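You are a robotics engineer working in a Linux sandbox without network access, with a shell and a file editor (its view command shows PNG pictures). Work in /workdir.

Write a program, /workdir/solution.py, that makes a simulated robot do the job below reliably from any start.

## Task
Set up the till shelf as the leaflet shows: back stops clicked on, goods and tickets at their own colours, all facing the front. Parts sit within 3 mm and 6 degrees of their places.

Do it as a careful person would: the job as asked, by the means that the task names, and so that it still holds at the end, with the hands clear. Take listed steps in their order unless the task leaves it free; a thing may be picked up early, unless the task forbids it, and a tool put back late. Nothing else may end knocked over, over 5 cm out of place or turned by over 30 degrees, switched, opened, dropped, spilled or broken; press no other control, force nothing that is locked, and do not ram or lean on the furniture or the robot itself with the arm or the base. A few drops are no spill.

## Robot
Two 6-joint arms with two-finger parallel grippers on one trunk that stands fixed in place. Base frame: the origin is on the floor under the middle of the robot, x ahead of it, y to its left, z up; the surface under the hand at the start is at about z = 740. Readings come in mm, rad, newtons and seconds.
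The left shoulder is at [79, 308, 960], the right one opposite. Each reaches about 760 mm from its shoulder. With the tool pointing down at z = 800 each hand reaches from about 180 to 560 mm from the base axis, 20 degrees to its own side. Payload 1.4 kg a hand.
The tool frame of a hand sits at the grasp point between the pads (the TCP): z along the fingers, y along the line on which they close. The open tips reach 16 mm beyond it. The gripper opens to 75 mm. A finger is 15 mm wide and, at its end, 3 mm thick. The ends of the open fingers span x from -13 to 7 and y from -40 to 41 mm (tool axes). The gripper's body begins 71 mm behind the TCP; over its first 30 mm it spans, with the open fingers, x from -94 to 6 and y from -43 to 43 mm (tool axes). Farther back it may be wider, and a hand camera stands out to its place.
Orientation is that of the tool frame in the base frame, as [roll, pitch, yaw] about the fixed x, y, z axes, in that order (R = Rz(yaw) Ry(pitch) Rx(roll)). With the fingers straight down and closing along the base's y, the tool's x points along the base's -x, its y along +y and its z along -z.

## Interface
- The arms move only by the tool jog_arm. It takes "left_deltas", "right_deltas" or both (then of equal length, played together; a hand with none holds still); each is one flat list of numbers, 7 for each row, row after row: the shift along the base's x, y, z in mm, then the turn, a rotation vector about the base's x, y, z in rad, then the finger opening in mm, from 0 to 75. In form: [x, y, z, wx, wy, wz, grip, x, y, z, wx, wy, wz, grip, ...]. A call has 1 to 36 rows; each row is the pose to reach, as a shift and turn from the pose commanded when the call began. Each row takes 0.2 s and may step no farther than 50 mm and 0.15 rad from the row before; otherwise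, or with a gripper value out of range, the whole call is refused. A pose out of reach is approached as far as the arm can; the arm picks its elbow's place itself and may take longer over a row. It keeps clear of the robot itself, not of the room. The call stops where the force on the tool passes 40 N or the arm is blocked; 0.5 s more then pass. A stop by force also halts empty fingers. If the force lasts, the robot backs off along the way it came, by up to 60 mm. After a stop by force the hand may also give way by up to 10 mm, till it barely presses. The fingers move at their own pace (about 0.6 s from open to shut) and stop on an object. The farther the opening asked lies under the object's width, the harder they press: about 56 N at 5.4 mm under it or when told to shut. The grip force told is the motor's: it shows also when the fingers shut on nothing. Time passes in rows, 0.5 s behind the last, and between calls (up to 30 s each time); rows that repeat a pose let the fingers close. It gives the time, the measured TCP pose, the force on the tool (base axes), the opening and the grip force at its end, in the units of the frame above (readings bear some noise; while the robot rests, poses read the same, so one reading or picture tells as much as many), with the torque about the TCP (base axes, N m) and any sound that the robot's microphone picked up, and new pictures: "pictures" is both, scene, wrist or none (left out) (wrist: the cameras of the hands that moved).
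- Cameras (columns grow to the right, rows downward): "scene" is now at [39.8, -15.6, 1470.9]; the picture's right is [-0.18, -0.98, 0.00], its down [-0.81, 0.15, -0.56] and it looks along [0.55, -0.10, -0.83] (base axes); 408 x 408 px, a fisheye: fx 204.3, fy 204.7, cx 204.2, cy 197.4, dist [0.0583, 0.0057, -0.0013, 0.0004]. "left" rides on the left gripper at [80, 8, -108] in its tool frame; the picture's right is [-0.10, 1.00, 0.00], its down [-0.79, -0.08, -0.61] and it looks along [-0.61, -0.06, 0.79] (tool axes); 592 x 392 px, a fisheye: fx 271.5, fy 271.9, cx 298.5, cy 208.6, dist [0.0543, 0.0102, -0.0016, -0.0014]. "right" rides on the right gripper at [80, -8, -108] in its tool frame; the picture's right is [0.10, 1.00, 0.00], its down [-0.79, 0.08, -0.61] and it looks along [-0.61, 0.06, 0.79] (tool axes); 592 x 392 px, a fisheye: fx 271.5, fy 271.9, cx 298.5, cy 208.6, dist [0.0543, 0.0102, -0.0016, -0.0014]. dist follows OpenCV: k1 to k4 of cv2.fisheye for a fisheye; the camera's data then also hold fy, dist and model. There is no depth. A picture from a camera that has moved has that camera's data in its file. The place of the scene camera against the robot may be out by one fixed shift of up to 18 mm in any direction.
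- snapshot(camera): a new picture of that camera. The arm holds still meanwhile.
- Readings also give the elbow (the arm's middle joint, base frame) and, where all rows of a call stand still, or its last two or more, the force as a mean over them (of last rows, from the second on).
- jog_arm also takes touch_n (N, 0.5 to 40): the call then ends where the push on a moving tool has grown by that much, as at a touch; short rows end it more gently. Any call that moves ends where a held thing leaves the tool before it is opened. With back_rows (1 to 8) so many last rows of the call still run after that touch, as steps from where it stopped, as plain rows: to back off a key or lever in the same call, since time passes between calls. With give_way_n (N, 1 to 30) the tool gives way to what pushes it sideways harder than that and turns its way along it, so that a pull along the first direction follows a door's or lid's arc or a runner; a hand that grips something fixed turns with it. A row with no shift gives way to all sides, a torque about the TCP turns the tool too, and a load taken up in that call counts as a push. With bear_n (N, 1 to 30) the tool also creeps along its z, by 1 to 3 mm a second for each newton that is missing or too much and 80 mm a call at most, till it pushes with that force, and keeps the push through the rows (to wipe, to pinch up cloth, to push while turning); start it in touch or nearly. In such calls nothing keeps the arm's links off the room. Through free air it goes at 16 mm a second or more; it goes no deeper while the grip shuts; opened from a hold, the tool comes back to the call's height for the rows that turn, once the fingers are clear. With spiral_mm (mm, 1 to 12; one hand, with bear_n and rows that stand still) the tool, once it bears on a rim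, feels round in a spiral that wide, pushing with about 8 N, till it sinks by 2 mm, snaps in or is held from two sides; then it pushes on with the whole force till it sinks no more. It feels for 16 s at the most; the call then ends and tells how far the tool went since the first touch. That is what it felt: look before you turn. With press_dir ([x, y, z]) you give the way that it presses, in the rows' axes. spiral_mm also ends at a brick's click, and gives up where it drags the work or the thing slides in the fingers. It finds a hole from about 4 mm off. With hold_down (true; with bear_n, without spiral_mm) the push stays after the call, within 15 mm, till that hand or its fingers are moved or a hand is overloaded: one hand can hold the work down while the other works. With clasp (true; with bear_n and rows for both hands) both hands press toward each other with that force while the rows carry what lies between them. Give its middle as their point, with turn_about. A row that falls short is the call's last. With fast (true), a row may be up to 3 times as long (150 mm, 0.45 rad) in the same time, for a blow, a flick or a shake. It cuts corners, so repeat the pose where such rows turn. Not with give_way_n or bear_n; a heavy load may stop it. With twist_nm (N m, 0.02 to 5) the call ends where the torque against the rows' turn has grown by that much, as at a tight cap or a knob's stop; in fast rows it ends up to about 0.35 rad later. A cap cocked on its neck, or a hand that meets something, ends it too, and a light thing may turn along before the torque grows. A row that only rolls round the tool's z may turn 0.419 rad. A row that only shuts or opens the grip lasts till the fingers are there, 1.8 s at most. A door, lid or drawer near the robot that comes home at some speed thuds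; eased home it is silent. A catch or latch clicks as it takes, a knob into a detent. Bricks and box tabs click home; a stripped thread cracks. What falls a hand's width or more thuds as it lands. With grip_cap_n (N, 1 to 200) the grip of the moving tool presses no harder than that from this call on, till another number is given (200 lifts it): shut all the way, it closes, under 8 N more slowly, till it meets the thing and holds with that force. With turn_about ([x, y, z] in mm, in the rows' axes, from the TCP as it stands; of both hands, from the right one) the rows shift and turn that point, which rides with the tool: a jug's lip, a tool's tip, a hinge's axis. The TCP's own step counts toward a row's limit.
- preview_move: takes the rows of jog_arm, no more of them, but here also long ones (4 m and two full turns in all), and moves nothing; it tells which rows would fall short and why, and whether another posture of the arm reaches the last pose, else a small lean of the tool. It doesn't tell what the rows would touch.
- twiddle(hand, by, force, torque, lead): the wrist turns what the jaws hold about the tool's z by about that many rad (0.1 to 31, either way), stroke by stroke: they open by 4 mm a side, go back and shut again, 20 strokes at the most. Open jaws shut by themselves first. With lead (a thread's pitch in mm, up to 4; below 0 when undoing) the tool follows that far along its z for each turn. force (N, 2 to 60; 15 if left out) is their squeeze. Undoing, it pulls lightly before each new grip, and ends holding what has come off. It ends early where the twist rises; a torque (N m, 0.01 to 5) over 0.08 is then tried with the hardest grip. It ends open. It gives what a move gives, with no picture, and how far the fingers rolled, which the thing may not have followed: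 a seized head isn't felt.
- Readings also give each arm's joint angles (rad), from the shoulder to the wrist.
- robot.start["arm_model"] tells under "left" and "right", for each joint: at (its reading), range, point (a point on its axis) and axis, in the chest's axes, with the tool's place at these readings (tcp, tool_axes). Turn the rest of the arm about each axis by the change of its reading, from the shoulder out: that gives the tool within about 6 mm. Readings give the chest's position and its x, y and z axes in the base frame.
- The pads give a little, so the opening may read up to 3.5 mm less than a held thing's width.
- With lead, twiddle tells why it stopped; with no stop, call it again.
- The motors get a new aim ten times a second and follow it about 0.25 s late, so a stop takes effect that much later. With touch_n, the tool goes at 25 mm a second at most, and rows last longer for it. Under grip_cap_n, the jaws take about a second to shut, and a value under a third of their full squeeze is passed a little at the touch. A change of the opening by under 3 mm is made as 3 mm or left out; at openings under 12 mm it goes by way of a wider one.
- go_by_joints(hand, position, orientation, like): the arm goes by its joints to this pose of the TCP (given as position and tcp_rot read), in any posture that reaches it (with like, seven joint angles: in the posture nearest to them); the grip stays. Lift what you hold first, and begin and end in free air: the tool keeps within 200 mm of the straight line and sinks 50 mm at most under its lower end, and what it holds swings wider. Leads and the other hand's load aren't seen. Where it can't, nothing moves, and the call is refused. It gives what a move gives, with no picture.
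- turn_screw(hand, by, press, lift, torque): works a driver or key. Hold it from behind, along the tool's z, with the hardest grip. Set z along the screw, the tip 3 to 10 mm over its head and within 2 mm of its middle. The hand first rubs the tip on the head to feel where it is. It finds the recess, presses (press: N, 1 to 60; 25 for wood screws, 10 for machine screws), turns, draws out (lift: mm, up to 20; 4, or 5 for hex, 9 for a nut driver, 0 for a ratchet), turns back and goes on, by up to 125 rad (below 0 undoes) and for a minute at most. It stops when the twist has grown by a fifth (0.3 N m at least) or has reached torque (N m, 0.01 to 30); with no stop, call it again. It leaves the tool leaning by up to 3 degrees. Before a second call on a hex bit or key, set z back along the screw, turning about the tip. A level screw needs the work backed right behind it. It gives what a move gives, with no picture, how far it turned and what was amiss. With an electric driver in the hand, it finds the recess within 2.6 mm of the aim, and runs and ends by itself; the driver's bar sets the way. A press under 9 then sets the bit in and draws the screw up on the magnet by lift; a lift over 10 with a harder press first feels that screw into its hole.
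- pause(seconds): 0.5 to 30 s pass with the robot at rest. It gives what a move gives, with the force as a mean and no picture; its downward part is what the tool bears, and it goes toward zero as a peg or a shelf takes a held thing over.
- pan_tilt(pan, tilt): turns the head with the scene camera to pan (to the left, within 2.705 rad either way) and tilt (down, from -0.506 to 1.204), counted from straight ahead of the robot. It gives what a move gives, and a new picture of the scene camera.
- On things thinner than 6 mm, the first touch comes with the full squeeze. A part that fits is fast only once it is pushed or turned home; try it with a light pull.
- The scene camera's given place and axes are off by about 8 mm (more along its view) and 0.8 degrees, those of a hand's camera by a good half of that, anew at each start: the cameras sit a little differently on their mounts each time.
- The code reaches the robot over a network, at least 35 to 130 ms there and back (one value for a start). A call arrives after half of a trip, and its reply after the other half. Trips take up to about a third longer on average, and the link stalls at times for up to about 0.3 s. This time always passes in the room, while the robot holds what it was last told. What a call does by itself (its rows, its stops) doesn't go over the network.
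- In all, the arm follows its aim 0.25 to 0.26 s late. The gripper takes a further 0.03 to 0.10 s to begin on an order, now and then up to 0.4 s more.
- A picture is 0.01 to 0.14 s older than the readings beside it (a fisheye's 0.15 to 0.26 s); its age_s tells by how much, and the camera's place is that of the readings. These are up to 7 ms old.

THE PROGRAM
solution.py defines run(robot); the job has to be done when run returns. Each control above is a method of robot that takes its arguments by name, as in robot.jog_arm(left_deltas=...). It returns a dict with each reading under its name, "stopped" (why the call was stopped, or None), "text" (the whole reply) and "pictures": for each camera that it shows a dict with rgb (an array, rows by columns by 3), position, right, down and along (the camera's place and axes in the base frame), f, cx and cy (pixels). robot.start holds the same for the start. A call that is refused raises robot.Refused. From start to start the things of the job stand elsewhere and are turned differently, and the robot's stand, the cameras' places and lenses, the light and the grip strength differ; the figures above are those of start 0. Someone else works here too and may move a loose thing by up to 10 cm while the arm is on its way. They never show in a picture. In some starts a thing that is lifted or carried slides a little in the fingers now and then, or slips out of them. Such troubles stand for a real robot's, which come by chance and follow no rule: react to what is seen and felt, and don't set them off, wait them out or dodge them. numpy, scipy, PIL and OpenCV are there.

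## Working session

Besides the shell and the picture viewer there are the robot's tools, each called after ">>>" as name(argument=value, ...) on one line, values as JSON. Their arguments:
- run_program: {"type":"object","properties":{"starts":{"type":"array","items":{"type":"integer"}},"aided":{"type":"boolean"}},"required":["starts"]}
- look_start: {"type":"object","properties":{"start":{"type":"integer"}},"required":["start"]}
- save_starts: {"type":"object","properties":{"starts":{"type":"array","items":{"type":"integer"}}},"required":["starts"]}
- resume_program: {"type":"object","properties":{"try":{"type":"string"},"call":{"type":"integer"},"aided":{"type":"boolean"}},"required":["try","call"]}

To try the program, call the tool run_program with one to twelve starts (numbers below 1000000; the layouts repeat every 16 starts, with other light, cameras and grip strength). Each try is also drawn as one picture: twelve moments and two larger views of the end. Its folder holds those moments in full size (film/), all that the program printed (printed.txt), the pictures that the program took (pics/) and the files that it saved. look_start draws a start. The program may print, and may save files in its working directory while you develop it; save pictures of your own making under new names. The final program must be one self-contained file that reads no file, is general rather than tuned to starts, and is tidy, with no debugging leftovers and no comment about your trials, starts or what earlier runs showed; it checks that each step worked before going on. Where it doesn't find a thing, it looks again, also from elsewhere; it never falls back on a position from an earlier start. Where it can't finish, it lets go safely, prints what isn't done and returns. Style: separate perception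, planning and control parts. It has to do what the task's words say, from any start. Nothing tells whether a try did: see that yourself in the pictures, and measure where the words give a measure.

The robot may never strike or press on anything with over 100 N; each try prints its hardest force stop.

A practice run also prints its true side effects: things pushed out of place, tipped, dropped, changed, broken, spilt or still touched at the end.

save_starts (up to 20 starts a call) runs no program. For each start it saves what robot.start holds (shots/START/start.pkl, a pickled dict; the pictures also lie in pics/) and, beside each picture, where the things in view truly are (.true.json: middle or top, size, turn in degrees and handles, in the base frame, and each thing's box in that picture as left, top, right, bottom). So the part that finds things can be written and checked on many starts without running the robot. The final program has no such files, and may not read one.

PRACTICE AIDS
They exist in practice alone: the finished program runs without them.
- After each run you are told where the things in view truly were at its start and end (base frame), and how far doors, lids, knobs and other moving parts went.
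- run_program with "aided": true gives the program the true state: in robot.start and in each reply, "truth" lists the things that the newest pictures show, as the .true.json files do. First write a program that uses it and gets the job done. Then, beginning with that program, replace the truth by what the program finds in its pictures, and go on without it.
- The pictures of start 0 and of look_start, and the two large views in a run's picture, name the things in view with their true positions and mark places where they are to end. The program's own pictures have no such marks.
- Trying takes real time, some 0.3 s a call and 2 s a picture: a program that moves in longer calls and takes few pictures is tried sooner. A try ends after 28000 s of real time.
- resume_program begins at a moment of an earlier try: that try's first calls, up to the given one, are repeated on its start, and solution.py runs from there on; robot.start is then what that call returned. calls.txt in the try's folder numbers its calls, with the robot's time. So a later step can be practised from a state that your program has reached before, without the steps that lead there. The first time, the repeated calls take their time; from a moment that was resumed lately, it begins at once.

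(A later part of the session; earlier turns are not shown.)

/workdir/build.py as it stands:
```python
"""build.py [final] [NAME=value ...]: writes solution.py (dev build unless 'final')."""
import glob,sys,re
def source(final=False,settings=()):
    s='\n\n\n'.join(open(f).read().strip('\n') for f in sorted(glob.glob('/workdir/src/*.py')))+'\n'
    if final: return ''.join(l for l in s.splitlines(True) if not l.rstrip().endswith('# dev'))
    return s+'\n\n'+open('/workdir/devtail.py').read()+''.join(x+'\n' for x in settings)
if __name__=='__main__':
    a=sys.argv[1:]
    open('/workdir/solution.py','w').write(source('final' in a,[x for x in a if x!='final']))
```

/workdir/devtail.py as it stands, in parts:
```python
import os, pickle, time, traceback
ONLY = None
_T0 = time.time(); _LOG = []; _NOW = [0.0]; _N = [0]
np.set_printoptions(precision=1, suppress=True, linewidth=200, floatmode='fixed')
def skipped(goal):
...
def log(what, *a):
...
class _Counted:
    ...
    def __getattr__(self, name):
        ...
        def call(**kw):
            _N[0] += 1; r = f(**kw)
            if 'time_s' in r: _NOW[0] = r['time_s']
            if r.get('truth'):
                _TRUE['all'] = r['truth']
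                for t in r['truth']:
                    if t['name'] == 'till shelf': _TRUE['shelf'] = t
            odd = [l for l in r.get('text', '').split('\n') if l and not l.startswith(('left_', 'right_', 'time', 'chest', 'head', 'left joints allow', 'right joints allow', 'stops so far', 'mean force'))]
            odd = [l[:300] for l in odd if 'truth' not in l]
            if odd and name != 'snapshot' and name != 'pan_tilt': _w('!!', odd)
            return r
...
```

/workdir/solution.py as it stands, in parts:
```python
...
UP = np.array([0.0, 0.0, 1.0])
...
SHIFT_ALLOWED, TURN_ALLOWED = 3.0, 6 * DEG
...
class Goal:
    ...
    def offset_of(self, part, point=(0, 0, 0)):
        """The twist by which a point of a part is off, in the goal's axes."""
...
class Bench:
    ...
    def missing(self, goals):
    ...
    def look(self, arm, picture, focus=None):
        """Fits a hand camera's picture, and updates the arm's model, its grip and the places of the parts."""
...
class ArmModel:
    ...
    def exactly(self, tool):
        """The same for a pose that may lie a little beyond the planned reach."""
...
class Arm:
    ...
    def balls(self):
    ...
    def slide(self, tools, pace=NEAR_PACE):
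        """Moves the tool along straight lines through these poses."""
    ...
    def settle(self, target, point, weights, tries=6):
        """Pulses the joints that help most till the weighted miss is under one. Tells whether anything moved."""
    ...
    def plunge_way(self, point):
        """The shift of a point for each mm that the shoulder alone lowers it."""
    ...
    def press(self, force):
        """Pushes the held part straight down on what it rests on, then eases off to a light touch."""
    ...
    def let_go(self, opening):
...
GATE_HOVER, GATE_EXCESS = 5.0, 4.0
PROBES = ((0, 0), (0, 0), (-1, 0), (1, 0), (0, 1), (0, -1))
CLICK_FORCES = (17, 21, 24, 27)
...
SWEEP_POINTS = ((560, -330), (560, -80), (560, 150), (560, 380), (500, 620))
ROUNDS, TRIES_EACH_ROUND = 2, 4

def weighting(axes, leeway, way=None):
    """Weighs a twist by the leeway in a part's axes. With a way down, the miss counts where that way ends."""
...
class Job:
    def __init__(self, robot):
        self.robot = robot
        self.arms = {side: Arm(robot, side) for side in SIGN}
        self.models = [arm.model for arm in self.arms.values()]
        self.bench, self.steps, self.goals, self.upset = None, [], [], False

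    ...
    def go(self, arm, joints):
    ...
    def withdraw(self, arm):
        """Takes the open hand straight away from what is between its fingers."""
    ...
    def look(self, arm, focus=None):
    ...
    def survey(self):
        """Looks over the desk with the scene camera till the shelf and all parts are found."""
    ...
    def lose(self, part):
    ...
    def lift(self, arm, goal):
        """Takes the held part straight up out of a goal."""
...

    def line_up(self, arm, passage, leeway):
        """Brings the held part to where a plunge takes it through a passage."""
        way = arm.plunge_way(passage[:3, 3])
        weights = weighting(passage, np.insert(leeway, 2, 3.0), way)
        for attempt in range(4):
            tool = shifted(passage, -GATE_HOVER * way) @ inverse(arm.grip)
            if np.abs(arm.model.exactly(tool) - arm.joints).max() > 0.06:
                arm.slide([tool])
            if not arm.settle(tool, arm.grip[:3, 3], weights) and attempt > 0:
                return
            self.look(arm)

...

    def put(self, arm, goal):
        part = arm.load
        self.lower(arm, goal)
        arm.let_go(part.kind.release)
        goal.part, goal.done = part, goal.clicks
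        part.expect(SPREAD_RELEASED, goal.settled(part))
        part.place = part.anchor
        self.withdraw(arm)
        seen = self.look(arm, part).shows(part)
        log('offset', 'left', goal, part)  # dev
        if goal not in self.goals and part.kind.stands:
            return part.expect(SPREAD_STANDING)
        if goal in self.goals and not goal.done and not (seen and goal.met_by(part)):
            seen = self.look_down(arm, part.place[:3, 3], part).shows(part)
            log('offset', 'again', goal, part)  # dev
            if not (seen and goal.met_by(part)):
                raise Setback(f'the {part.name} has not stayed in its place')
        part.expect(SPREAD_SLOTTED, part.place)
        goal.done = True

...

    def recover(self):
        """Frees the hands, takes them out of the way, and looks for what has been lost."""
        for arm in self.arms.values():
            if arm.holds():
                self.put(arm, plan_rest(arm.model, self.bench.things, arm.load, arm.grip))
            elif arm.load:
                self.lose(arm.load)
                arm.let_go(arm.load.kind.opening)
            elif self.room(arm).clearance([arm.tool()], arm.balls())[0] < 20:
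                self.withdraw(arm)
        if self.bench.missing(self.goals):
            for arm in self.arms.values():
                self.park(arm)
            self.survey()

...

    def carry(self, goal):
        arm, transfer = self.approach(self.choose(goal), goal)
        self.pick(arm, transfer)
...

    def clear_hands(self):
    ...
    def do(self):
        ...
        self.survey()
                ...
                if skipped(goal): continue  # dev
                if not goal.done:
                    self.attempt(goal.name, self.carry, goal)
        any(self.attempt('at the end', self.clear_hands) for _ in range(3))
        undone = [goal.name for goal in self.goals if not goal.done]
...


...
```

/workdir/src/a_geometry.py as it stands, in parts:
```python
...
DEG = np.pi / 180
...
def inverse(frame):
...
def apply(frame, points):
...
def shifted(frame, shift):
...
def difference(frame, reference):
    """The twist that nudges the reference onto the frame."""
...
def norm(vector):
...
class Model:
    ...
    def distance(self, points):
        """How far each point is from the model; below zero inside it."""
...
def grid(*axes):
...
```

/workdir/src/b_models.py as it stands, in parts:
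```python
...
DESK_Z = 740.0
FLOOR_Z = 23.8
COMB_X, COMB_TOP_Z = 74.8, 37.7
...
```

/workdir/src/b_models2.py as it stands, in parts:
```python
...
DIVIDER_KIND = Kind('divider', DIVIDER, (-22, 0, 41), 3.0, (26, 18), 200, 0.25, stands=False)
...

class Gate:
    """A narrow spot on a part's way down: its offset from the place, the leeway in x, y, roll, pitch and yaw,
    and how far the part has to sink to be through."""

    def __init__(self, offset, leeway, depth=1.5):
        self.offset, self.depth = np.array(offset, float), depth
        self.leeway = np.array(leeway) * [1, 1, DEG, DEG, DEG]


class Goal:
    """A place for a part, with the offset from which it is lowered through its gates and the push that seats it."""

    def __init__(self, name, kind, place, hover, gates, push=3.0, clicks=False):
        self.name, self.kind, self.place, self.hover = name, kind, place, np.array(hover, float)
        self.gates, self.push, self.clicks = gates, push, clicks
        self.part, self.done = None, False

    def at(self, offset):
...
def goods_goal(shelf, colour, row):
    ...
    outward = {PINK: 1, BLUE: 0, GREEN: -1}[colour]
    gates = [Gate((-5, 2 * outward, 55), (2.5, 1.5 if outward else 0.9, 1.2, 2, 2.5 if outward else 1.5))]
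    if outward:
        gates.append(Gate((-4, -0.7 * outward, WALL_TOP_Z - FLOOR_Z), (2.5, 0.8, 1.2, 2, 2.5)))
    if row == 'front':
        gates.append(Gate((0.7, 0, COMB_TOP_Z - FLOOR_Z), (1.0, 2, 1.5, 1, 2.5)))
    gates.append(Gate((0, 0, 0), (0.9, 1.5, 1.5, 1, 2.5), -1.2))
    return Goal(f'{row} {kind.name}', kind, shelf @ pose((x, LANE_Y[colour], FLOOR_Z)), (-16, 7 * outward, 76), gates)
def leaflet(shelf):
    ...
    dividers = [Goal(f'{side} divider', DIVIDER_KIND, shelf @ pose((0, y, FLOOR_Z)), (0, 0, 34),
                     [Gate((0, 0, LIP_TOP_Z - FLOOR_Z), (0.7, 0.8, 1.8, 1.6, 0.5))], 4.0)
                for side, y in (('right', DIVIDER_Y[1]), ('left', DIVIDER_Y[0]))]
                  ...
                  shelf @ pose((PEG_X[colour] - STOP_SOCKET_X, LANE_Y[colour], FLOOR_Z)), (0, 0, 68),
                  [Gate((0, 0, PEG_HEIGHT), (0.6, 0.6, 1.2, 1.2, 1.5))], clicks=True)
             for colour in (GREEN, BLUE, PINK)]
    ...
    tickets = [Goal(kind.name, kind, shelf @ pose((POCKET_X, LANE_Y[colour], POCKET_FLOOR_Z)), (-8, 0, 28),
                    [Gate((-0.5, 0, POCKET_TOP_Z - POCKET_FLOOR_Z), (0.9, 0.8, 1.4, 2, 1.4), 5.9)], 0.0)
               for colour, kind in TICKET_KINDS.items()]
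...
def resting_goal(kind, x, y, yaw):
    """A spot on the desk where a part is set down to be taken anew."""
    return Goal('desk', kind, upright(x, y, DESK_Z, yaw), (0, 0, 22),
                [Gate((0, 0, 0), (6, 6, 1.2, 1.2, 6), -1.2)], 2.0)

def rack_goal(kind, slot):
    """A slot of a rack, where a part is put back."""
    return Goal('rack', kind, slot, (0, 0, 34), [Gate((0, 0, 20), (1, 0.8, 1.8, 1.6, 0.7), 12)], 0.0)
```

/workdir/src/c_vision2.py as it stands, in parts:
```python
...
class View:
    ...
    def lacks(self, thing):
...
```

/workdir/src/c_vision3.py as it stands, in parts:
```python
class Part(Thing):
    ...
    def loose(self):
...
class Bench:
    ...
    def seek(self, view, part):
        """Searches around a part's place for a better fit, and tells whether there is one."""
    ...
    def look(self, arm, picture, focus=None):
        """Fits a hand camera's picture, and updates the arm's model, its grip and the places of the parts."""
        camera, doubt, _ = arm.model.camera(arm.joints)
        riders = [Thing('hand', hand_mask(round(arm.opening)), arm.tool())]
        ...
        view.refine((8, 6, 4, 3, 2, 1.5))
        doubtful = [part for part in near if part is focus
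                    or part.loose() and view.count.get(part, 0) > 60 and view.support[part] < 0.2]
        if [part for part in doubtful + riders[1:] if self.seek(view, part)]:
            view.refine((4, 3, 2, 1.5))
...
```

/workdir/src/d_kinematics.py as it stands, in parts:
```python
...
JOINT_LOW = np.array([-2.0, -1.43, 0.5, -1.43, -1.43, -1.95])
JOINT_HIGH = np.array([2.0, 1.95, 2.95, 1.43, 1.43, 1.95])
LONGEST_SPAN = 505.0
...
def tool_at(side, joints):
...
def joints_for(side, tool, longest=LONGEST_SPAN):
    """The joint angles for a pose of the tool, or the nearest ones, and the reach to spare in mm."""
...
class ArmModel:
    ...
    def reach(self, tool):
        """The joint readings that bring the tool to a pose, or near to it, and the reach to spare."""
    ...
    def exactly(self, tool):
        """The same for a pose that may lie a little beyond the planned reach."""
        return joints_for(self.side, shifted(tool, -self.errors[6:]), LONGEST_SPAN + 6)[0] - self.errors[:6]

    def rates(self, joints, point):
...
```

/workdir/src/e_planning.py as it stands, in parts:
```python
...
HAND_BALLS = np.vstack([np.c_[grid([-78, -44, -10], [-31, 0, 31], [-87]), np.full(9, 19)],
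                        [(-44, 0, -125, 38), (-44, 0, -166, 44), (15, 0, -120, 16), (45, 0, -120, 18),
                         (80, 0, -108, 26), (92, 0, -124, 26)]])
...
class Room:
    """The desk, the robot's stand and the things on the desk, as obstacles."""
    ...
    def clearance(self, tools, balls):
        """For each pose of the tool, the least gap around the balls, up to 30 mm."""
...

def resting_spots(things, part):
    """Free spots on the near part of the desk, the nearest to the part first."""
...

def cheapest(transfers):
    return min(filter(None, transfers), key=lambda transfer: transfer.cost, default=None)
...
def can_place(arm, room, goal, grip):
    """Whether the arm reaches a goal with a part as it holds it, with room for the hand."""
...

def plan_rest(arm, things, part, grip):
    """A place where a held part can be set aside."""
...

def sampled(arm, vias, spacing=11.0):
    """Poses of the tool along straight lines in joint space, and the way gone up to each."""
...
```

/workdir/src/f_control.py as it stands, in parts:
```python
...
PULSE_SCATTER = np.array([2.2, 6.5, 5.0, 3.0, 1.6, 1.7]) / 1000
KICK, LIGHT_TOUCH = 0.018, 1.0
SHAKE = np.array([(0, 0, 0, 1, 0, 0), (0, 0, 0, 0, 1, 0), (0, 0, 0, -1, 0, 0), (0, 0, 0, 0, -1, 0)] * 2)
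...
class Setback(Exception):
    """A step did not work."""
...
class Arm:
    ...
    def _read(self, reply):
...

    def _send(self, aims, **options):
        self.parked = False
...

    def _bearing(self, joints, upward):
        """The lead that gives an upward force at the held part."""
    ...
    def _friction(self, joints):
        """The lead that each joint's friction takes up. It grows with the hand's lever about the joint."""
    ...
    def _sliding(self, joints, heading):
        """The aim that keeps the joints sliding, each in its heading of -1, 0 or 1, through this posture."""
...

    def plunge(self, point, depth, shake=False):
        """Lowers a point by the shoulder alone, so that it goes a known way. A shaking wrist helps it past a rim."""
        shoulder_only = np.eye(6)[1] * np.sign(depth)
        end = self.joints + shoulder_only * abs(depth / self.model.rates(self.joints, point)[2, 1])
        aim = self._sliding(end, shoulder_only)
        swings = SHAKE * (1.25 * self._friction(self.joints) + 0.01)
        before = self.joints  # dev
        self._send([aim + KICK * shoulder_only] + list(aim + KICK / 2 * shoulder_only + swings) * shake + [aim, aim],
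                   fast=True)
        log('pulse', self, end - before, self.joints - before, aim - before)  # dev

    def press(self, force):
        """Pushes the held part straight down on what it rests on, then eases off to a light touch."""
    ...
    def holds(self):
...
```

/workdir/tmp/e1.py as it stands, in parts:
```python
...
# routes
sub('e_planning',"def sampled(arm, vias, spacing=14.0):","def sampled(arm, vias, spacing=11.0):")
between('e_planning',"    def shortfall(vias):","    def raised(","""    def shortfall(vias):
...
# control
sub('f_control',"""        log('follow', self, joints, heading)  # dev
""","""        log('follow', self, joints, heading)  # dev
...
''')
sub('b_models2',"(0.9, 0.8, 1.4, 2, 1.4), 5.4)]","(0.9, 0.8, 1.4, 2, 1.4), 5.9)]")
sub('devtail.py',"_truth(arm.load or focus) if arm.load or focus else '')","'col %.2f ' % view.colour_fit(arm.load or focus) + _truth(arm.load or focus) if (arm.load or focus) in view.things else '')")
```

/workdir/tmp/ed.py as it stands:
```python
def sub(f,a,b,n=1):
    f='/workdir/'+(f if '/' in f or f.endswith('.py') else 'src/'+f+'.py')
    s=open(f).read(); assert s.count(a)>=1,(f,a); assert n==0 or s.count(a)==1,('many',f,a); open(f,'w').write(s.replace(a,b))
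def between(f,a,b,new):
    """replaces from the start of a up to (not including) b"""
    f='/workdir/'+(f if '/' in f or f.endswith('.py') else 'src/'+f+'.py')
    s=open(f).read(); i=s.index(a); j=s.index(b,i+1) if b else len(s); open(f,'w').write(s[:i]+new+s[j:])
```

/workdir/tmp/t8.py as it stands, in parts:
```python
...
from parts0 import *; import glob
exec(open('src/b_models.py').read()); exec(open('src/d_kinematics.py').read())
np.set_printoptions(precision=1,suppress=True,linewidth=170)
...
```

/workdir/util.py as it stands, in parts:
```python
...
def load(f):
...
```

```bash
cd /workdir && cp -r src tmp/src_ctx7 && python - <<'E'
import sys; sys.path.insert(0,'tmp')
from ed import *
# ---- models
between('b_models2','class Gate:','class Goal:','''class Gate:
    """A narrow spot on a part's way down: its offset from the place, the leeway in x, y, roll, pitch and yaw,
    and how far the part has to sink to be through. With no depth, the gate is the floor."""

    def __init__(self, offset, leeway, depth=None):
        self.offset, self.depth = np.array(offset, float), depth
        self.leeway = np.array(leeway) * [1, 1, DEG, DEG, DEG]

    def left(self, kind, offset):
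        """How far a part with this offset has yet to sink till all of its foot is through, or touches the floor."""
        if self.depth is None:
            return offset[2] - 1.2
        return offset[2] + np.abs(offset[[4, 3]] * kind.model.high[0, :2]).max() - self.offset[2] + self.depth


''')
sub('b_models2',"(2.5, 1.5 if outward else 0.9, 1.2, 2, 2.5 if outward else 1.5))]","(2.5, 1.5 if outward else 0.9, 1.2, 2, 2.5 if outward else 1.5), 2)]")
sub('b_models2',"WALL_TOP_Z - FLOOR_Z), (2.5, 0.8, 1.2, 2, 2.5)))","WALL_TOP_Z - FLOOR_Z), (2.5, 0.8, 1.2, 2, 2.5), 2))")
sub('b_models2',"Gate((0.7, 0, COMB_TOP_Z - FLOOR_Z), (1.0, 2, 1.5, 1, 2.5)))","Gate((1.1, 0, COMB_TOP_Z - FLOOR_Z), (0.9, 2, 1.5, 1, 1.5), 2.5))")
sub('b_models2',"(0.9, 1.5, 1.5, 1, 2.5), -1.2))","(0.9, 1.5, 1.5, 1, 2.5)))")
sub('b_models2',"(0.7, 0.8, 1.8, 1.6, 0.5))], 4.0)","(0.7, 0.8, 1.8, 1.6, 0.5), 1.5)], 4.0)")
sub('b_models2',"(0.6, 0.6, 1.2, 1.2, 1.5))], clicks","(0.6, 0.6, 1.2, 1.2, 1.5), 1.3)], clicks")
sub('b_models2',"(0.9, 0.8, 1.4, 2, 1.4), 5.9)]","(0.9, 0.8, 1.4, 2, 1.4), 3.5)]")
sub('b_models2',"[Gate((0, 0, 0), (6, 6, 1.2, 1.2, 6), -1.2)]","[Gate((0, 0, 0), (6, 6, 2, 2, 6))]")
sub('b_models2',"(1, 0.8, 1.8, 1.6, 0.7), 12)]","(1, 0.8, 1.8, 1.6, 0.7), 5)]")
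sub('b_models2',"""    return Goal('rack', kind, slot, (0, 0, 34), [Gate((0, 0, 20), (1, 0.8, 1.8, 1.6, 0.7), 5)], 0.0)""",
"""    gate = (Gate((0, 0, 20), (1, 0.8, 1.8, 1.6, 0.7), 4) if kind is DIVIDER_KIND
            else Gate((0, 0, 11), (0.9, 0.8, 1.4, 2, 1.4), 3.5))
    return Goal('rack', kind, slot, (0, 0, 34), [gate], 0.0)""")
# ---- vision
sub('c_vision3',"""        doubtful = [part for part in near if part is focus
                    or part.loose() and view.count.get(part, 0) > 60 and view.support[part] < 0.2]
        if [part for part in doubtful + riders[1:] if self.seek(view, part)]:""",
"""        doubtful = [part for part in near if part is focus and part.kind is not DIVIDER_KIND
                    or part.loose() and view.count.get(part, 0) > 60 and view.support[part] < 0.2]
        doubtful += [part for part in riders[1:] if part.kind is not DIVIDER_KIND or view.lacks(part)]
        if [part for part in doubtful if self.seek(view, part)]:""")
sub('c_vision3','''        """Fits a hand camera's picture, and updates the arm's model, its grip and the places of the parts."""''',
'''        """Fits a hand camera's picture, and updates the arm's model, its grip and the places of the parts.
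        A divider is seen end-on, where many places fit alike, so it is not sought without need."""''')
# ---- kinematics
sub('d_kinematics',"""        return joints_for(self.side, shifted(tool, -self.errors[6:]), LONGEST_SPAN + 6)[0] - self.errors[:6]""",
"""        joints = joints_for(self.side, shifted(tool, -self.errors[6:]), LONGEST_SPAN + 6)[0] - self.errors[:6]
        return np.clip(joints, JOINT_LOW - 0.075, JOINT_HIGH + 0.075)""")
# ---- planning
between('e_planning','def resting_spots','def cheapest','''def resting_spots(things, part, farthest=500):
    """Free spots on the near part of the desk, the nearest to the part first."""
    spots = grid(np.arange(350, farthest, 40.0), np.arange(-480, 721, 40.0), [DESK_Z + 10])
    for thing in things:
        if thing is not part:
            spots = spots[thing.model.distance(apply(inverse(thing.place), spots)) > part.model.radius + 20]
    return spots[np.argsort(np.linalg.norm(spots - part.place[:3, 3], axis=1)), :2]


''')
between('e_planning','def plan_rest(','def sampled','''def plan_rests(arm, things, part, grip):
    """Places where a held part can be set aside, the best first."""
    room = Room([thing for thing in things if thing is not part], arm)
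    rests = [resting_goal(part.kind, *spot, yaw * DEG)
             for spot in resting_spots(things, part, 640) for yaw in (0, -25, 25)]
    if not part.kind.stands and can_place(arm, room, rack_goal(part.kind, part.home), grip):
        yield rack_goal(part.kind, part.home)
    for rest in rests:
        tools = [rest.at(offset) @ inverse(grip) for offset in ((0, 0, 0), rest.hover)]
        if min(arm.reach(tool)[1] for tool in tools) > 8 and room.clearance(tools, HAND_BALLS).min() > 20:
            yield rest


''')
# ---- control
between('f_control','    def _send(','    def _bearing','''    def _rows(self, tools):
        """The rows for these poses, with more between them where a step is too long even for a fast row."""
        rows = [np.zeros(6)]
        for tool in tools:
            step = difference(tool, self.command) - rows[-1]
            rows += list(np.linspace(rows[-1], rows[-1] + step, int(max(norm(step[:3]) / 140, norm(step[3:]) / 0.42)) + 2)[1:])
        steps = np.diff(rows, axis=0)
        fast = np.linalg.norm(steps[:, :3], axis=1).max() > 49 or np.linalg.norm(steps[:, 3:], axis=1).max() > 0.147
        return [float(value) for row in rows[1:] for value in (*row, self.asked_opening)], bool(fast)

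    def _send(self, aims, fast=False):
        self.parked = False
        for first in range(0, len(aims), 33):
            tools = [tool_at(self.side, aim) for aim in aims[first:first + 33]]
            rows, long_steps = self._rows(tools)
            reply = self.robot.jog_arm(**{self.side + '_deltas': rows}, fast=fast or long_steps)
            self._read(reply)
            self.command = self.read_tool if reply['stopped'] or 'now the measured' in reply['text'] else tools[-1]
            log('send', self, aims, reply)  # dev
            if reply['stopped']:
                raise Setback(f'the {self.side} arm was stopped: {reply["stopped"]}')
            if self.load and not self.holds():
                raise Setback(f'the {self.load.name} has slipped out of the fingers')

''')
sub('f_control',"""            rows += list(np.linspace(rows[-1], rows[-1] + step, int(max(norm(step[:3]) / 140, norm(step[3:]) / 0.42)) + 2)[1:])
""","""            count = int(max(norm(step[:3]) / 140, norm(step[3:]) / 0.42)) + 1
            rows += list(np.linspace(rows[-1], rows[-1] + step, count + 1)[1:])
""")
between('f_control','    def plunge(','    def press','''    def plunge(self, point, depth, shake=False):
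        """Lowers a point by the shoulder alone, so that it goes a known way. A shaking wrist helps it past a rim."""
        shoulder_only = np.eye(6)[1] * np.sign(depth)
        angle = abs(depth / self.model.rates(self.joints, point)[2, 1])
        aim = self._sliding(self.joints + angle * shoulder_only, shoulder_only)
        ramp = [aim + lead * shoulder_only for lead in np.arange(KICK, -angle + KICK / 3, -PLUNGE_STEP)[::-1]]
        swings = SHAKE * (1.25 * self._friction(self.joints) + 0.01)
        before = self.joints  # dev
        self._send(ramp + list(aim + KICK / 2 * shoulder_only + swings) * shake + [aim, aim], fast=True)
        log('pulse', self, angle * shoulder_only, self.joints - before, aim - before)  # dev

''')
sub('f_control',"KICK, LIGHT_TOUCH = 0.018, 1.0","KICK, PLUNGE_STEP, LIGHT_TOUCH = 0.018, 0.03, 1.0")
E
grep -n "pulse \[ *0 *[0-9]* *0 *0 *0 *0\]" runs/022_start46/log.txt | cut -c1-100 | awk 'NR%3==0' | head -30
```

```text
109:  66  104.4    pulse [ 0 13  0  0  0  0] -> [ 0  6  1 -1  0  0]
228: 135  220.8    pulse [ 0 21  0  0  0  0] -> [ 0 34 -9 -4 -2  0]
313: 183  302.4    pulse [ 0 14  0  0  0  0] -> [ 1 11  0 -4 -2  1]
371: 213  343.2    pulse [ 0 17  0  0  0  0] -> [ 1 15  0  1  0  0]
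429: 243  383.4    pulse [ 0 10  0  0  0  0] -> [ 0  9 -1  0  0  0]
492: 276  430.3    pulse [ 0 22  0  0  0  0] -> [ 0 16 -3  1  2  0]
521: 289  447.1    pulse [ 0 24  0  0  0  0] -> [ 2 30  1 -5  2  0]
581: 320  488.1    pulse [ 0 22  0  0  0  0] -> [ 2 35  2 -1  0  0]
696: 381  566.5    pulse [ 0 21  0  0  0  0] -> [ 1 30  1 -1  0  0]
752: 407  597.0    pulse [ 0 15  0  0  0  0] -> [ 1 10  2 -3  0  0]
869: 471  697.1    pulse [ 0 33  0  0  0  0] -> [ 0 19  2 -7  1  1]
```

```bash
cd /workdir && python - <<'E'
import sys; sys.path.insert(0,'tmp')
from ed import *
sub('g_job',"ROUNDS, TRIES_EACH_ROUND = 2, 4","ROUNDS, TRIES_EACH_ROUND, SETBACKS_ALLOWED = 2, 3, 20")
sub('g_job',"        self.bench, self.steps, self.goals, self.upset = None, [], [], False","        self.bench, self.steps, self.goals, self.upset, self.setbacks = None, [], [], False, 0")
between('g_job','    def line_up(','    def put(','''    def watch(self, arm):
        """Looks at the held part, which turns in the fingers if it is pushed onto a rim."""
        grip = arm.grip
        self.look(arm)
        if norm(difference(arm.grip, grip)[3:]) > 4 * DEG:
            raise Setback(f'the {arm.load.name} has turned in the fingers')

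    def line_up(self, arm, passage, leeway):
        """Brings the held part to where a plunge takes it through a passage."""
        way = arm.plunge_way(passage[:3, 3])
        weights = weighting(passage, np.insert(leeway, 2, 3.0), way)
        for attempt in range(4):
            tool = shifted(passage, -GATE_HOVER * way) @ inverse(arm.grip)
            if np.abs(arm.model.exactly(tool) - arm.joints).max() > 0.06:
                arm.slide([tool])
            if not arm.settle(tool, arm.grip[:3, 3], weights) and attempt > 0:
                return
            self.watch(arm)

    def pass_gate(self, arm, goal, gate, scatter):
        """Takes the held part through a gate. If it sticks, tries again to the sides, as far out as the scatter."""
        part = arm.load
        for probe in scatter * np.array(PROBES):
            if not can_place(arm.model, self.room(arm), goal, arm.grip):
                raise Setback(f'the {part.name} has slid too far in the fingers')
            self.line_up(arm, goal.at(gate.offset + np.r_[gate.leeway[:2] * probe, 0]), gate.leeway)
            log('offset', 'lined', goal, part)  # dev
            for shake in (False, True, True):
                arm.plunge(part.place[:3, 3], gate.left(part.kind, goal.offset_of(part)) + GATE_EXCESS, shake)
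                log('offset', 'plunged', goal, part)  # dev
                self.watch(arm)
                log('offset', 'seen', goal, part)  # dev
                offset = goal.offset_of(part)
                aside = (np.abs(offset[:2] - gate.offset[:2]) - gate.leeway[:2]).max()
                if gate.left(part.kind, offset) < 0:
                    if gate is goal.gates[-1] and aside > 2:
                        raise Setback(f'the {part.name} has gone down beside its place')
                    return
                if aside > 1.2:
                    break
        raise Setback(f'the {part.name} does not go in')

    def seat(self, arm, goal):
        """Brings a part that is through its gates to the bottom, and pushes it home."""
        part = arm.load
        if goal.offset_of(part)[2] > 2:
            arm.slide([goal.at((0, 0, -0.5)) @ inverse(arm.grip)], 6)
        if goal.clicks:
            for force in CLICK_FORCES:
                arm.press(force)
                if arm.heard_click:
                    return
            raise Setback(f'the {part.name} does not click on')
        if goal.push:
            arm.press(goal.push)
        self.look(arm)
        log('offset', 'seated', goal, part)  # dev
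        offset = goal.offset_of(part)
        if goal in self.goals and (norm(offset[:2]) > SHIFT_ALLOWED or offset[2] > 7):
            raise Setback(f'the {part.name} does not sit right')

    def lower(self, arm, goal):
        """Takes the held part to a goal and down into it."""
        for scatter in (1, 2, 3):
            try:
                self.go(arm, arm.model.reach(goal.at(goal.hover) @ inverse(arm.grip))[0])
                self.look(arm)
                for gate in goal.gates:
                    self.pass_gate(arm, goal, gate, scatter)
                return self.seat(arm, goal)
            except Setback as setback:
                log('RETRY', setback)  # dev
                if not arm.holds():
                    raise
                if goal.clicks and arm.heard_click:
                    return
                self.lift(arm, goal)
                if scatter == 3 or not can_place(arm.model, self.room(arm), goal, arm.grip):
                    raise setback

''')
between('g_job','    def recover(','    def carry','''    def set_aside(self, arm):
        """Puts the held part back in its rack or on the desk. Failing that, lets it down where it is."""
        part = arm.load
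        for rest in itertools.islice(plan_rests(arm.model, self.bench.things, part, arm.grip), 2):
            try:
                return self.put(arm, rest)
            except Setback:
                if not arm.holds():
                    raise
        tools = [shifted(arm.tool(), -drop * UP) for drop in range(0, 400, 2)]
        arm.slide([tools[np.argmax(self.room(arm).clearance(tools, arm.balls()) < 1)]])
        arm.let_go(part.kind.release)
        self.lose(part)
        self.withdraw(arm)

    def recover(self):
        """Frees the hands, takes them out of the way, and looks for what has been lost."""
        for arm in self.arms.values():
            if arm.holds():
                self.set_aside(arm)
            elif arm.load:
                self.lose(arm.load)
                arm.let_go(arm.load.kind.opening)
            elif self.room(arm).clearance([arm.tool()], arm.balls())[0] < 20:
                self.withdraw(arm)
        if self.bench.missing(self.goals):
            self.clear_hands()
            self.survey()

    def attempt(self, name, step, *arguments):
        """Does a step, after making good the last setback. Tells whether that went well."""
        try:
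            if self.upset:
                self.recover()
            self.upset = False
            step(*arguments)
        except (Setback, self.robot.Refused) as setback:
            log('SETBACK', setback)  # dev
            print(f'{name}: {setback}')
            self.upset, self.setbacks = True, self.setbacks + 1
        return not self.upset

''')
sub('g_job',"""                if not goal.done:
                    self.attempt(goal.name, self.carry, goal)
""","""                if not goal.done and self.setbacks < SETBACKS_ALLOWED:
                    self.attempt(goal.name, self.carry, goal)
            if any(skipped(goal) for goal in step): continue  # dev
            if not all(goal.done for goal in step):
                break
""")
sub('devtail.py',"            _N[0] += 1; r = f(**kw)\n","            if _NOW[0] > LIMIT or time.time() - _T0 > 4200: raise RuntimeError('dev limit')\n            _N[0] += 1; r = f(**kw)\n")
sub('devtail.py',"ONLY = None\n","ONLY = None; LIMIT = 1300\n")
E
cat tmp/t14.py | head -50; python build.py && python -m pyflakes solution.py | head
```

```text
import sys; sys.path.insert(0,'/workdir')
from dev import *
LAY=pickle.load(open('tmp/layouts.pkl','rb'))
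SH={s:(534,-50) for s in range(16)}; SH.update({s:(534,-100) for s in (1,4,14)}); SH.update({s:(484,300) for s in (5,6,10,15)})
KN={'hand gel bottle':GOODS_KINDS[GREEN],'bubble mix bottle':GOODS_KINDS[PINK],'cotton bud box':GOODS_KINDS[BLUE],'back stop':STOP_KIND,'shelf divider':DIVIDER_KIND,**{COLOUR_NAMES[c]+' price ticket':k for c,k in TICKET_KINDS.items()}}
for s in (map(int,sys.argv[1:]) if sys.argv[1:] else range(16)):
    t0=time.time(); sh=upright(SH[s][0]+6,SH[s][1],740); steps=leaflet(sh); goals=sum(steps,[])
    parts=[Part(KN[t['name']],upright(*t['centre'][:2],t['foot_top_z'][0],(t['yaw']+90)*DEG),None) for t in LAY[s] if t['name'] in KN]
    things=[Thing('shelf',SHELF,sh),Thing('racks',RACKS,sh)]+parts
    arms=[ArmModel(x,nominal_mount(x)[0]) for x in SIGN]; fav=None; out=[]; q={a:PARKED[a.side] for a in arms}
    for g in goals:
        while g.part is None:
            kinds=[o.kind for st in steps if g in st for o in st]; sp=[p for p in parts if p.kind in kinds and p not in [o.part for o in goals]]; mine=[p for p in sp if p.kind is g.kind]
            tr=plan_transfer(arms,things,mine[0] if len(mine)==1 else choose_part(arms,things,sp,[g]+[o for o in goals if o.kind in kinds and not o.part and o is not g])[1],g,fav)
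            if tr is None: out.append('NONE:'+g.name); break
            a=tr.arm; z=tr.grasp[:3,2]; txt='%s%s%.0f/%.0f'%('>' if tr.goal is not g else '',a.side[0].upper(),np.arccos(-z[2])/DEG,tr.cost)
            if fav and fav is not a:
                if plan_route(fav,Room(things,fav),q[fav],PARKED[fav.side],hand_balls(60)) is None: txt+='!park'
                q[fav]=PARKED[fav.side]
            fav=a
            if plan_route(a,Room(things,a),q[a],a.reach(tr.standoff)[0],hand_balls(g.kind.opening)) is None: txt+='!go'
            rest=[t for t in things if t is not tr.part]
            if plan_route(a,Room(rest,a),a.reach(shifted(tr.part.place@tr.grasp,LIFT*UP))[0],a.reach(tr.goal.at(tr.goal.hover)@tr.grasp)[0],loaded_balls(g.kind,inverse(tr.grasp))) is None: txt+='!carry'
            if not can_place(a,Room(rest,a),tr.goal,inverse(tr.grasp)): txt+='!can'
            tr.part.place=tr.goal.place; tr.goal.part=tr.part
            q[a]=a.reach(way_out(a,Room(things,a),tr.goal.place@tr.grasp,g.kind.release)[1])[0]; out.append(txt)
    print(s,' '.join(out),'%.0fs'%(time.time()-t0),flush=True)
python3.13: No module named pyflakes
```

```bash
cd /workdir && (python tmp/t14.py 0 1 2 3 4 5 6 7 > tmp/p1.txt 2>&1 & python tmp/t14.py 8 9 10 11 12 13 14 15 > tmp/p2.txt 2>&1; wait); cat tmp/p1.txt tmp/p2.txt
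```

```text
0 L40/9 L30/5 >L15/94 R20/37 L45/32 L40/20 R40/16 R20/5 R40/7 R25/7 R20/4 R35/4 L38/26 L38/20 L38/20 14s
1 R35/6 R45/11 >L15/84 R15/27 R35/21 L45/30 R55/37 R20/4 R45/8 R20/6 R20/4 R30/3 L38/26 L48/27 L38/20 17s
2 L40/9 L30/5 >L15/94 R20/37 L40/28 L40/20 R35/15 R20/5 R40/7 R40/11 R20/4 R50/14 L38/26 L38/20 L38/20 11s
3 L40/9 L30/5 >L15/94 R20/37 L40/28 L40/20 R35/20 R20/5 R45/10 R25/7 R20/4 R35/4 L38/26 L38/20 L38/20 14s
4 R35/6 L35/12 >L15/84 R15/27 R25/18 L45/30 R45/19 R20/4 R35/5 R20/6 R20/4 R30/3 L38/26 L48/27 L38/20 18s
5 L20/3 L20/3 L20/16 L35/18 >L50/93 L20/16 L25/7 L20/4 L20/1 L45/13 L20/4 L55/23 L38/21 L38/21 L38/21 13s
6 L20/3 L20/3 L20/16 L40/20 >L60/101 L20/16 L20/6 L25/5 L20/1 L40/10 L20/4 L55/26 L38/21 L38/21 L38/21 12s
7 L40/9 L30/5 >L15/94 R20/37 L40/28 L40/20 R35/15 R20/5 R40/7 R25/7 R20/4 R35/4 L38/26 L38/20 L38/20 15s
8 L40/9 L30/5 R35/25 L45/30 L40/22 R30/15 R20/5 R40/7 R40/11 R20/4 R35/4 L38/26 L38/20 L38/20 29s
9 L40/9 L30/5 >L15/94 R20/37 >L50/104 L40/22 L40/20 R55/30 R20/5 R55/25 R25/7 R20/4 R35/4 L38/26 L38/20 L38/20 19s
10 L20/3 L20/3 L20/16 L20/16 >L65/113 L20/16 L20/6 L20/4 L20/1 L35/9 L30/6 L45/13 L38/21 L38/21 L38/21 13s
11 L40/9 L30/5 >L15/94 R20/37 L40/28 L40/20 R35/15 R20/5 R40/7 R40/11 R20/4 R40/5 L38/26 L38/20 L38/20 30s
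12 L40/9 L30/5 >L15/94 R20/37 L40/28 >L50/92 L40/20 R35/15 R20/5 R40/7 R45/13 R20/4 R40/5 L38/26 L38/20 L38/20 36s
13 L40/9 L30/5 >L15/94 R20/37 L40/28 L40/20 R35/15 R20/5 R40/7 R45/13 R20/4 R35/4 L38/26 L38/20 L38/20 30s
14 R35/6 R45/11 >L15/84 R15/27 >L15/96 R20/39 L45/30 R55/42 R20/4 R50/12 R20/6 R20/4 R30/3 L38/26 L48/27 L38/20 22s
15 L20/3 L20/3 L20/16 L20/16 L40/22 L20/6 L20/4 L20/1 L35/9 L30/7 L50/13 L38/21 L38/21 L38/21 10s
```

>>> run_program(starts=[32,37,41], aided=true)

```text
start 32: the program ran to its end; ended at 609 s after 445 calls; force stops 0; side effects: none; picture: runs/024_start32/film.png
truly, at the start (base frame, mm): shelf divider middle [540.0, 153.0, 775.0], turned -90.0 degrees; shelf divider middle [540.0, 107.0, 775.0], turned -90.0 degrees; bubble mix bottle middle [539.0, -269.0, 801.0], turned -85.0 degrees; bubble mix bottle middle [639.0, -370.0, 801.0], turned -102.0 degrees; pink price ticket middle [585.0, 225.0, 769.0], turned -90.0 degrees; cotton bud box middle [637.0, -256.0, 799.0], turned -115.0 degrees; cotton bud box middle [435.0, -390.0, 799.0], turned -98.0 degrees; blue price ticket middle [465.0, 225.0, 769.0], turned -90.0 degrees; hand gel bottle middle [465.0, -243.0, 803.0], turned -109.0 degrees; hand gel bottle middle [540.0, -378.0, 803.0], turned -106.0 degrees; green price ticket middle [525.0, 225.0, 769.0], turned -90.0 degrees; back stop middle [443.0, 295.0, 774.0], turned -82.0 degrees; back stop middle [540.0, 312.0, 774.0], turned -81.0 degrees; back stop middle [727.0, 272.0, 774.0], turned -95.0 degrees; till shelf middle [534.0, -50.0, 774.0], turned -90.0 degrees
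truly, at the end (base frame, mm): shelf divider middle [540.0, -1.0, 791.0], turned -90.0 degrees; shelf divider middle [540.0, -85.0, 791.0], turned -90.0 degrees; bubble mix bottle middle [543.0, 27.0, 825.0], turned -90.0 degrees; bubble mix bottle middle [491.0, 27.0, 825.0], turned -91.0 degrees; pink price ticket middle [448.0, 27.0, 769.0], turned -90.0 degrees; cotton bud box middle [523.0, -44.0, 823.0], turned -91.0 degrees; cotton bud box middle [484.0, -43.0, 823.0], turned -91.0 degrees; blue price ticket middle [448.0, -43.0, 769.0], turned -90.0 degrees; hand gel bottle middle [525.0, -121.0, 827.0], turned -91.0 degrees; hand gel bottle middle [485.0, -120.0, 827.0], turned -91.0 degrees; green price ticket middle [446.0, -120.0, 769.0], turned -90.0 degrees
The shelf is set up.
wall 1220 s, sim 609 s, calls 445

start 37: the program ran to its end; ended at 964 s after 735 calls; force stops 0; side effects: none; picture: runs/024_start37/film.png
truly, at the start (base frame, mm): shelf divider middle [490.0, 503.0, 775.0], turned -90.0 degrees; shelf divider middle [490.0, 457.0, 775.0], turned -90.0 degrees; bubble mix bottle middle [490.0, 143.0, 801.0], turned -100.0 degrees; bubble mix bottle middle [667.0, -4.0, 801.0], turned -93.0 degrees; pink price ticket middle [535.0, 575.0, 769.0], turned -90.0 degrees; cotton bud box middle [655.0, 231.0, 799.0], turned -66.0 degrees; cotton bud box middle [481.0, 22.0, 799.0], turned -69.0 degrees; blue price ticket middle [415.0, 575.0, 769.0], turned -90.0 degrees; hand gel bottle middle [305.0, 195.0, 803.0], turned -64.0 degrees; hand gel bottle middle [401.0, 116.0, 803.0], turned -103.0 degrees; green price ticket middle [475.0, 575.0, 769.0], turned -90.0 degrees; back stop middle [332.0, 690.0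, 774.0], turned -115.0 degrees; back stop middle [605.0, 558.0, 774.0], turned -56.0 degrees; back stop middle [647.0, 643.0, 774.0], turned -59.0 degrees; till shelf middle [484.0, 300.0, 774.0], turned -90.0 degrees
truly, at the end (base frame, mm): shelf divider middle [491.0, 349.0, 791.0], turned -90.0 degrees; shelf divider middle [491.0, 265.0, 791.0], turned -90.0 degrees; bubble mix bottle middle [441.0, 377.0, 825.0], turned -91.0 degrees; bubble mix bottle middle [494.0, 376.0, 825.0], turned -88.0 degrees; pink price ticket middle [398.0, 377.0, 769.0], turned -90.0 degrees; cotton bud box middle [435.0, 305.0, 823.0], turned -90.0 degrees; cotton bud box middle [472.0, 307.0, 823.0], turned -90.0 degrees; blue price ticket middle [396.0, 306.0, 769.0], turned -90.0 degrees; hand gel bottle middle [435.0, 229.0, 827.0], turned -90.0 degrees; hand gel bottle middle [475.0, 230.0, 827.0], turned -90.0 degrees; green price ticket middle [398.0, 230.0, 769.0], turned -90.0 degrees
rear blue box: the blue box does not go in
The shelf is set up.
wall 2014 s, sim 964 s, calls 735

start 41: the program ran to its end; ended at 619 s after 438 calls; force stops 0; side effects: none; picture: runs/024_start41/film.png
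truly, at the start (base frame, mm): shelf divider middle [540.0, 153.0, 775.0], turned -90.0 degrees; shelf divider middle [540.0, 107.0, 775.0], turned -90.0 degrees; bubble mix bottle middle [562.0, -242.0, 801.0], turned -106.0 degrees; bubble mix bottle middle [747.0, -284.0, 801.0], turned -100.0 degrees; pink price ticket middle [585.0, 225.0, 769.0], turned -90.0 degrees; cotton bud box middle [709.0, -181.0, 799.0], turned -89.0 degrees; cotton bud box middle [405.0, -376.0, 799.0], turned -69.0 degrees; blue price ticket middle [465.0, 225.0, 769.0], turned -90.0 degrees; hand gel bottle middle [431.0, -244.0, 803.0], turned -80.0 degrees; hand gel bottle middle [538.0, -337.0, 803.0], turned -71.0 degrees; green price ticket middle [525.0, 225.0, 769.0], turned -90.0 degrees; back stop middle [474.0, 364.0, 774.0], turned -112.0 degrees; back stop middle [524.0, 324.0, 774.0], turned -77.0 degrees; back stop middle [723.0, 198.0, 774.0], turned -84.0 degrees; till shelf middle [534.0, -50.0, 774.0], turned -90.0 degrees
truly, at the end (base frame, mm): shelf divider middle [540.0, -3.0, 791.0], turned -90.0 degrees; shelf divider middle [540.0, -86.0, 791.0], turned -90.0 degrees; bubble mix bottle middle [491.0, 27.0, 825.0], turned -91.0 degrees; bubble mix bottle middle [544.0, 28.0, 825.0], turned -90.0 degrees; pink price ticket middle [448.0, 27.0, 769.0], turned -90.0 degrees; cotton bud box middle [521.0, -45.0, 823.0], turned -90.0 degrees; cotton bud box middle [484.0, -45.0, 823.0], turned -90.0 degrees; blue price ticket middle [448.0, -43.0, 769.0], turned -90.0 degrees; hand gel bottle middle [485.0, -120.0, 827.0], turned -91.0 degrees; hand gel bottle middle [525.0, -119.0, 827.0], turned -90.0 degrees; green price ticket middle [446.0, -120.0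, 769.0], turned -90.0 degrees
The shelf is set up.
wall 1175 s, sim 619 s, calls 438
```

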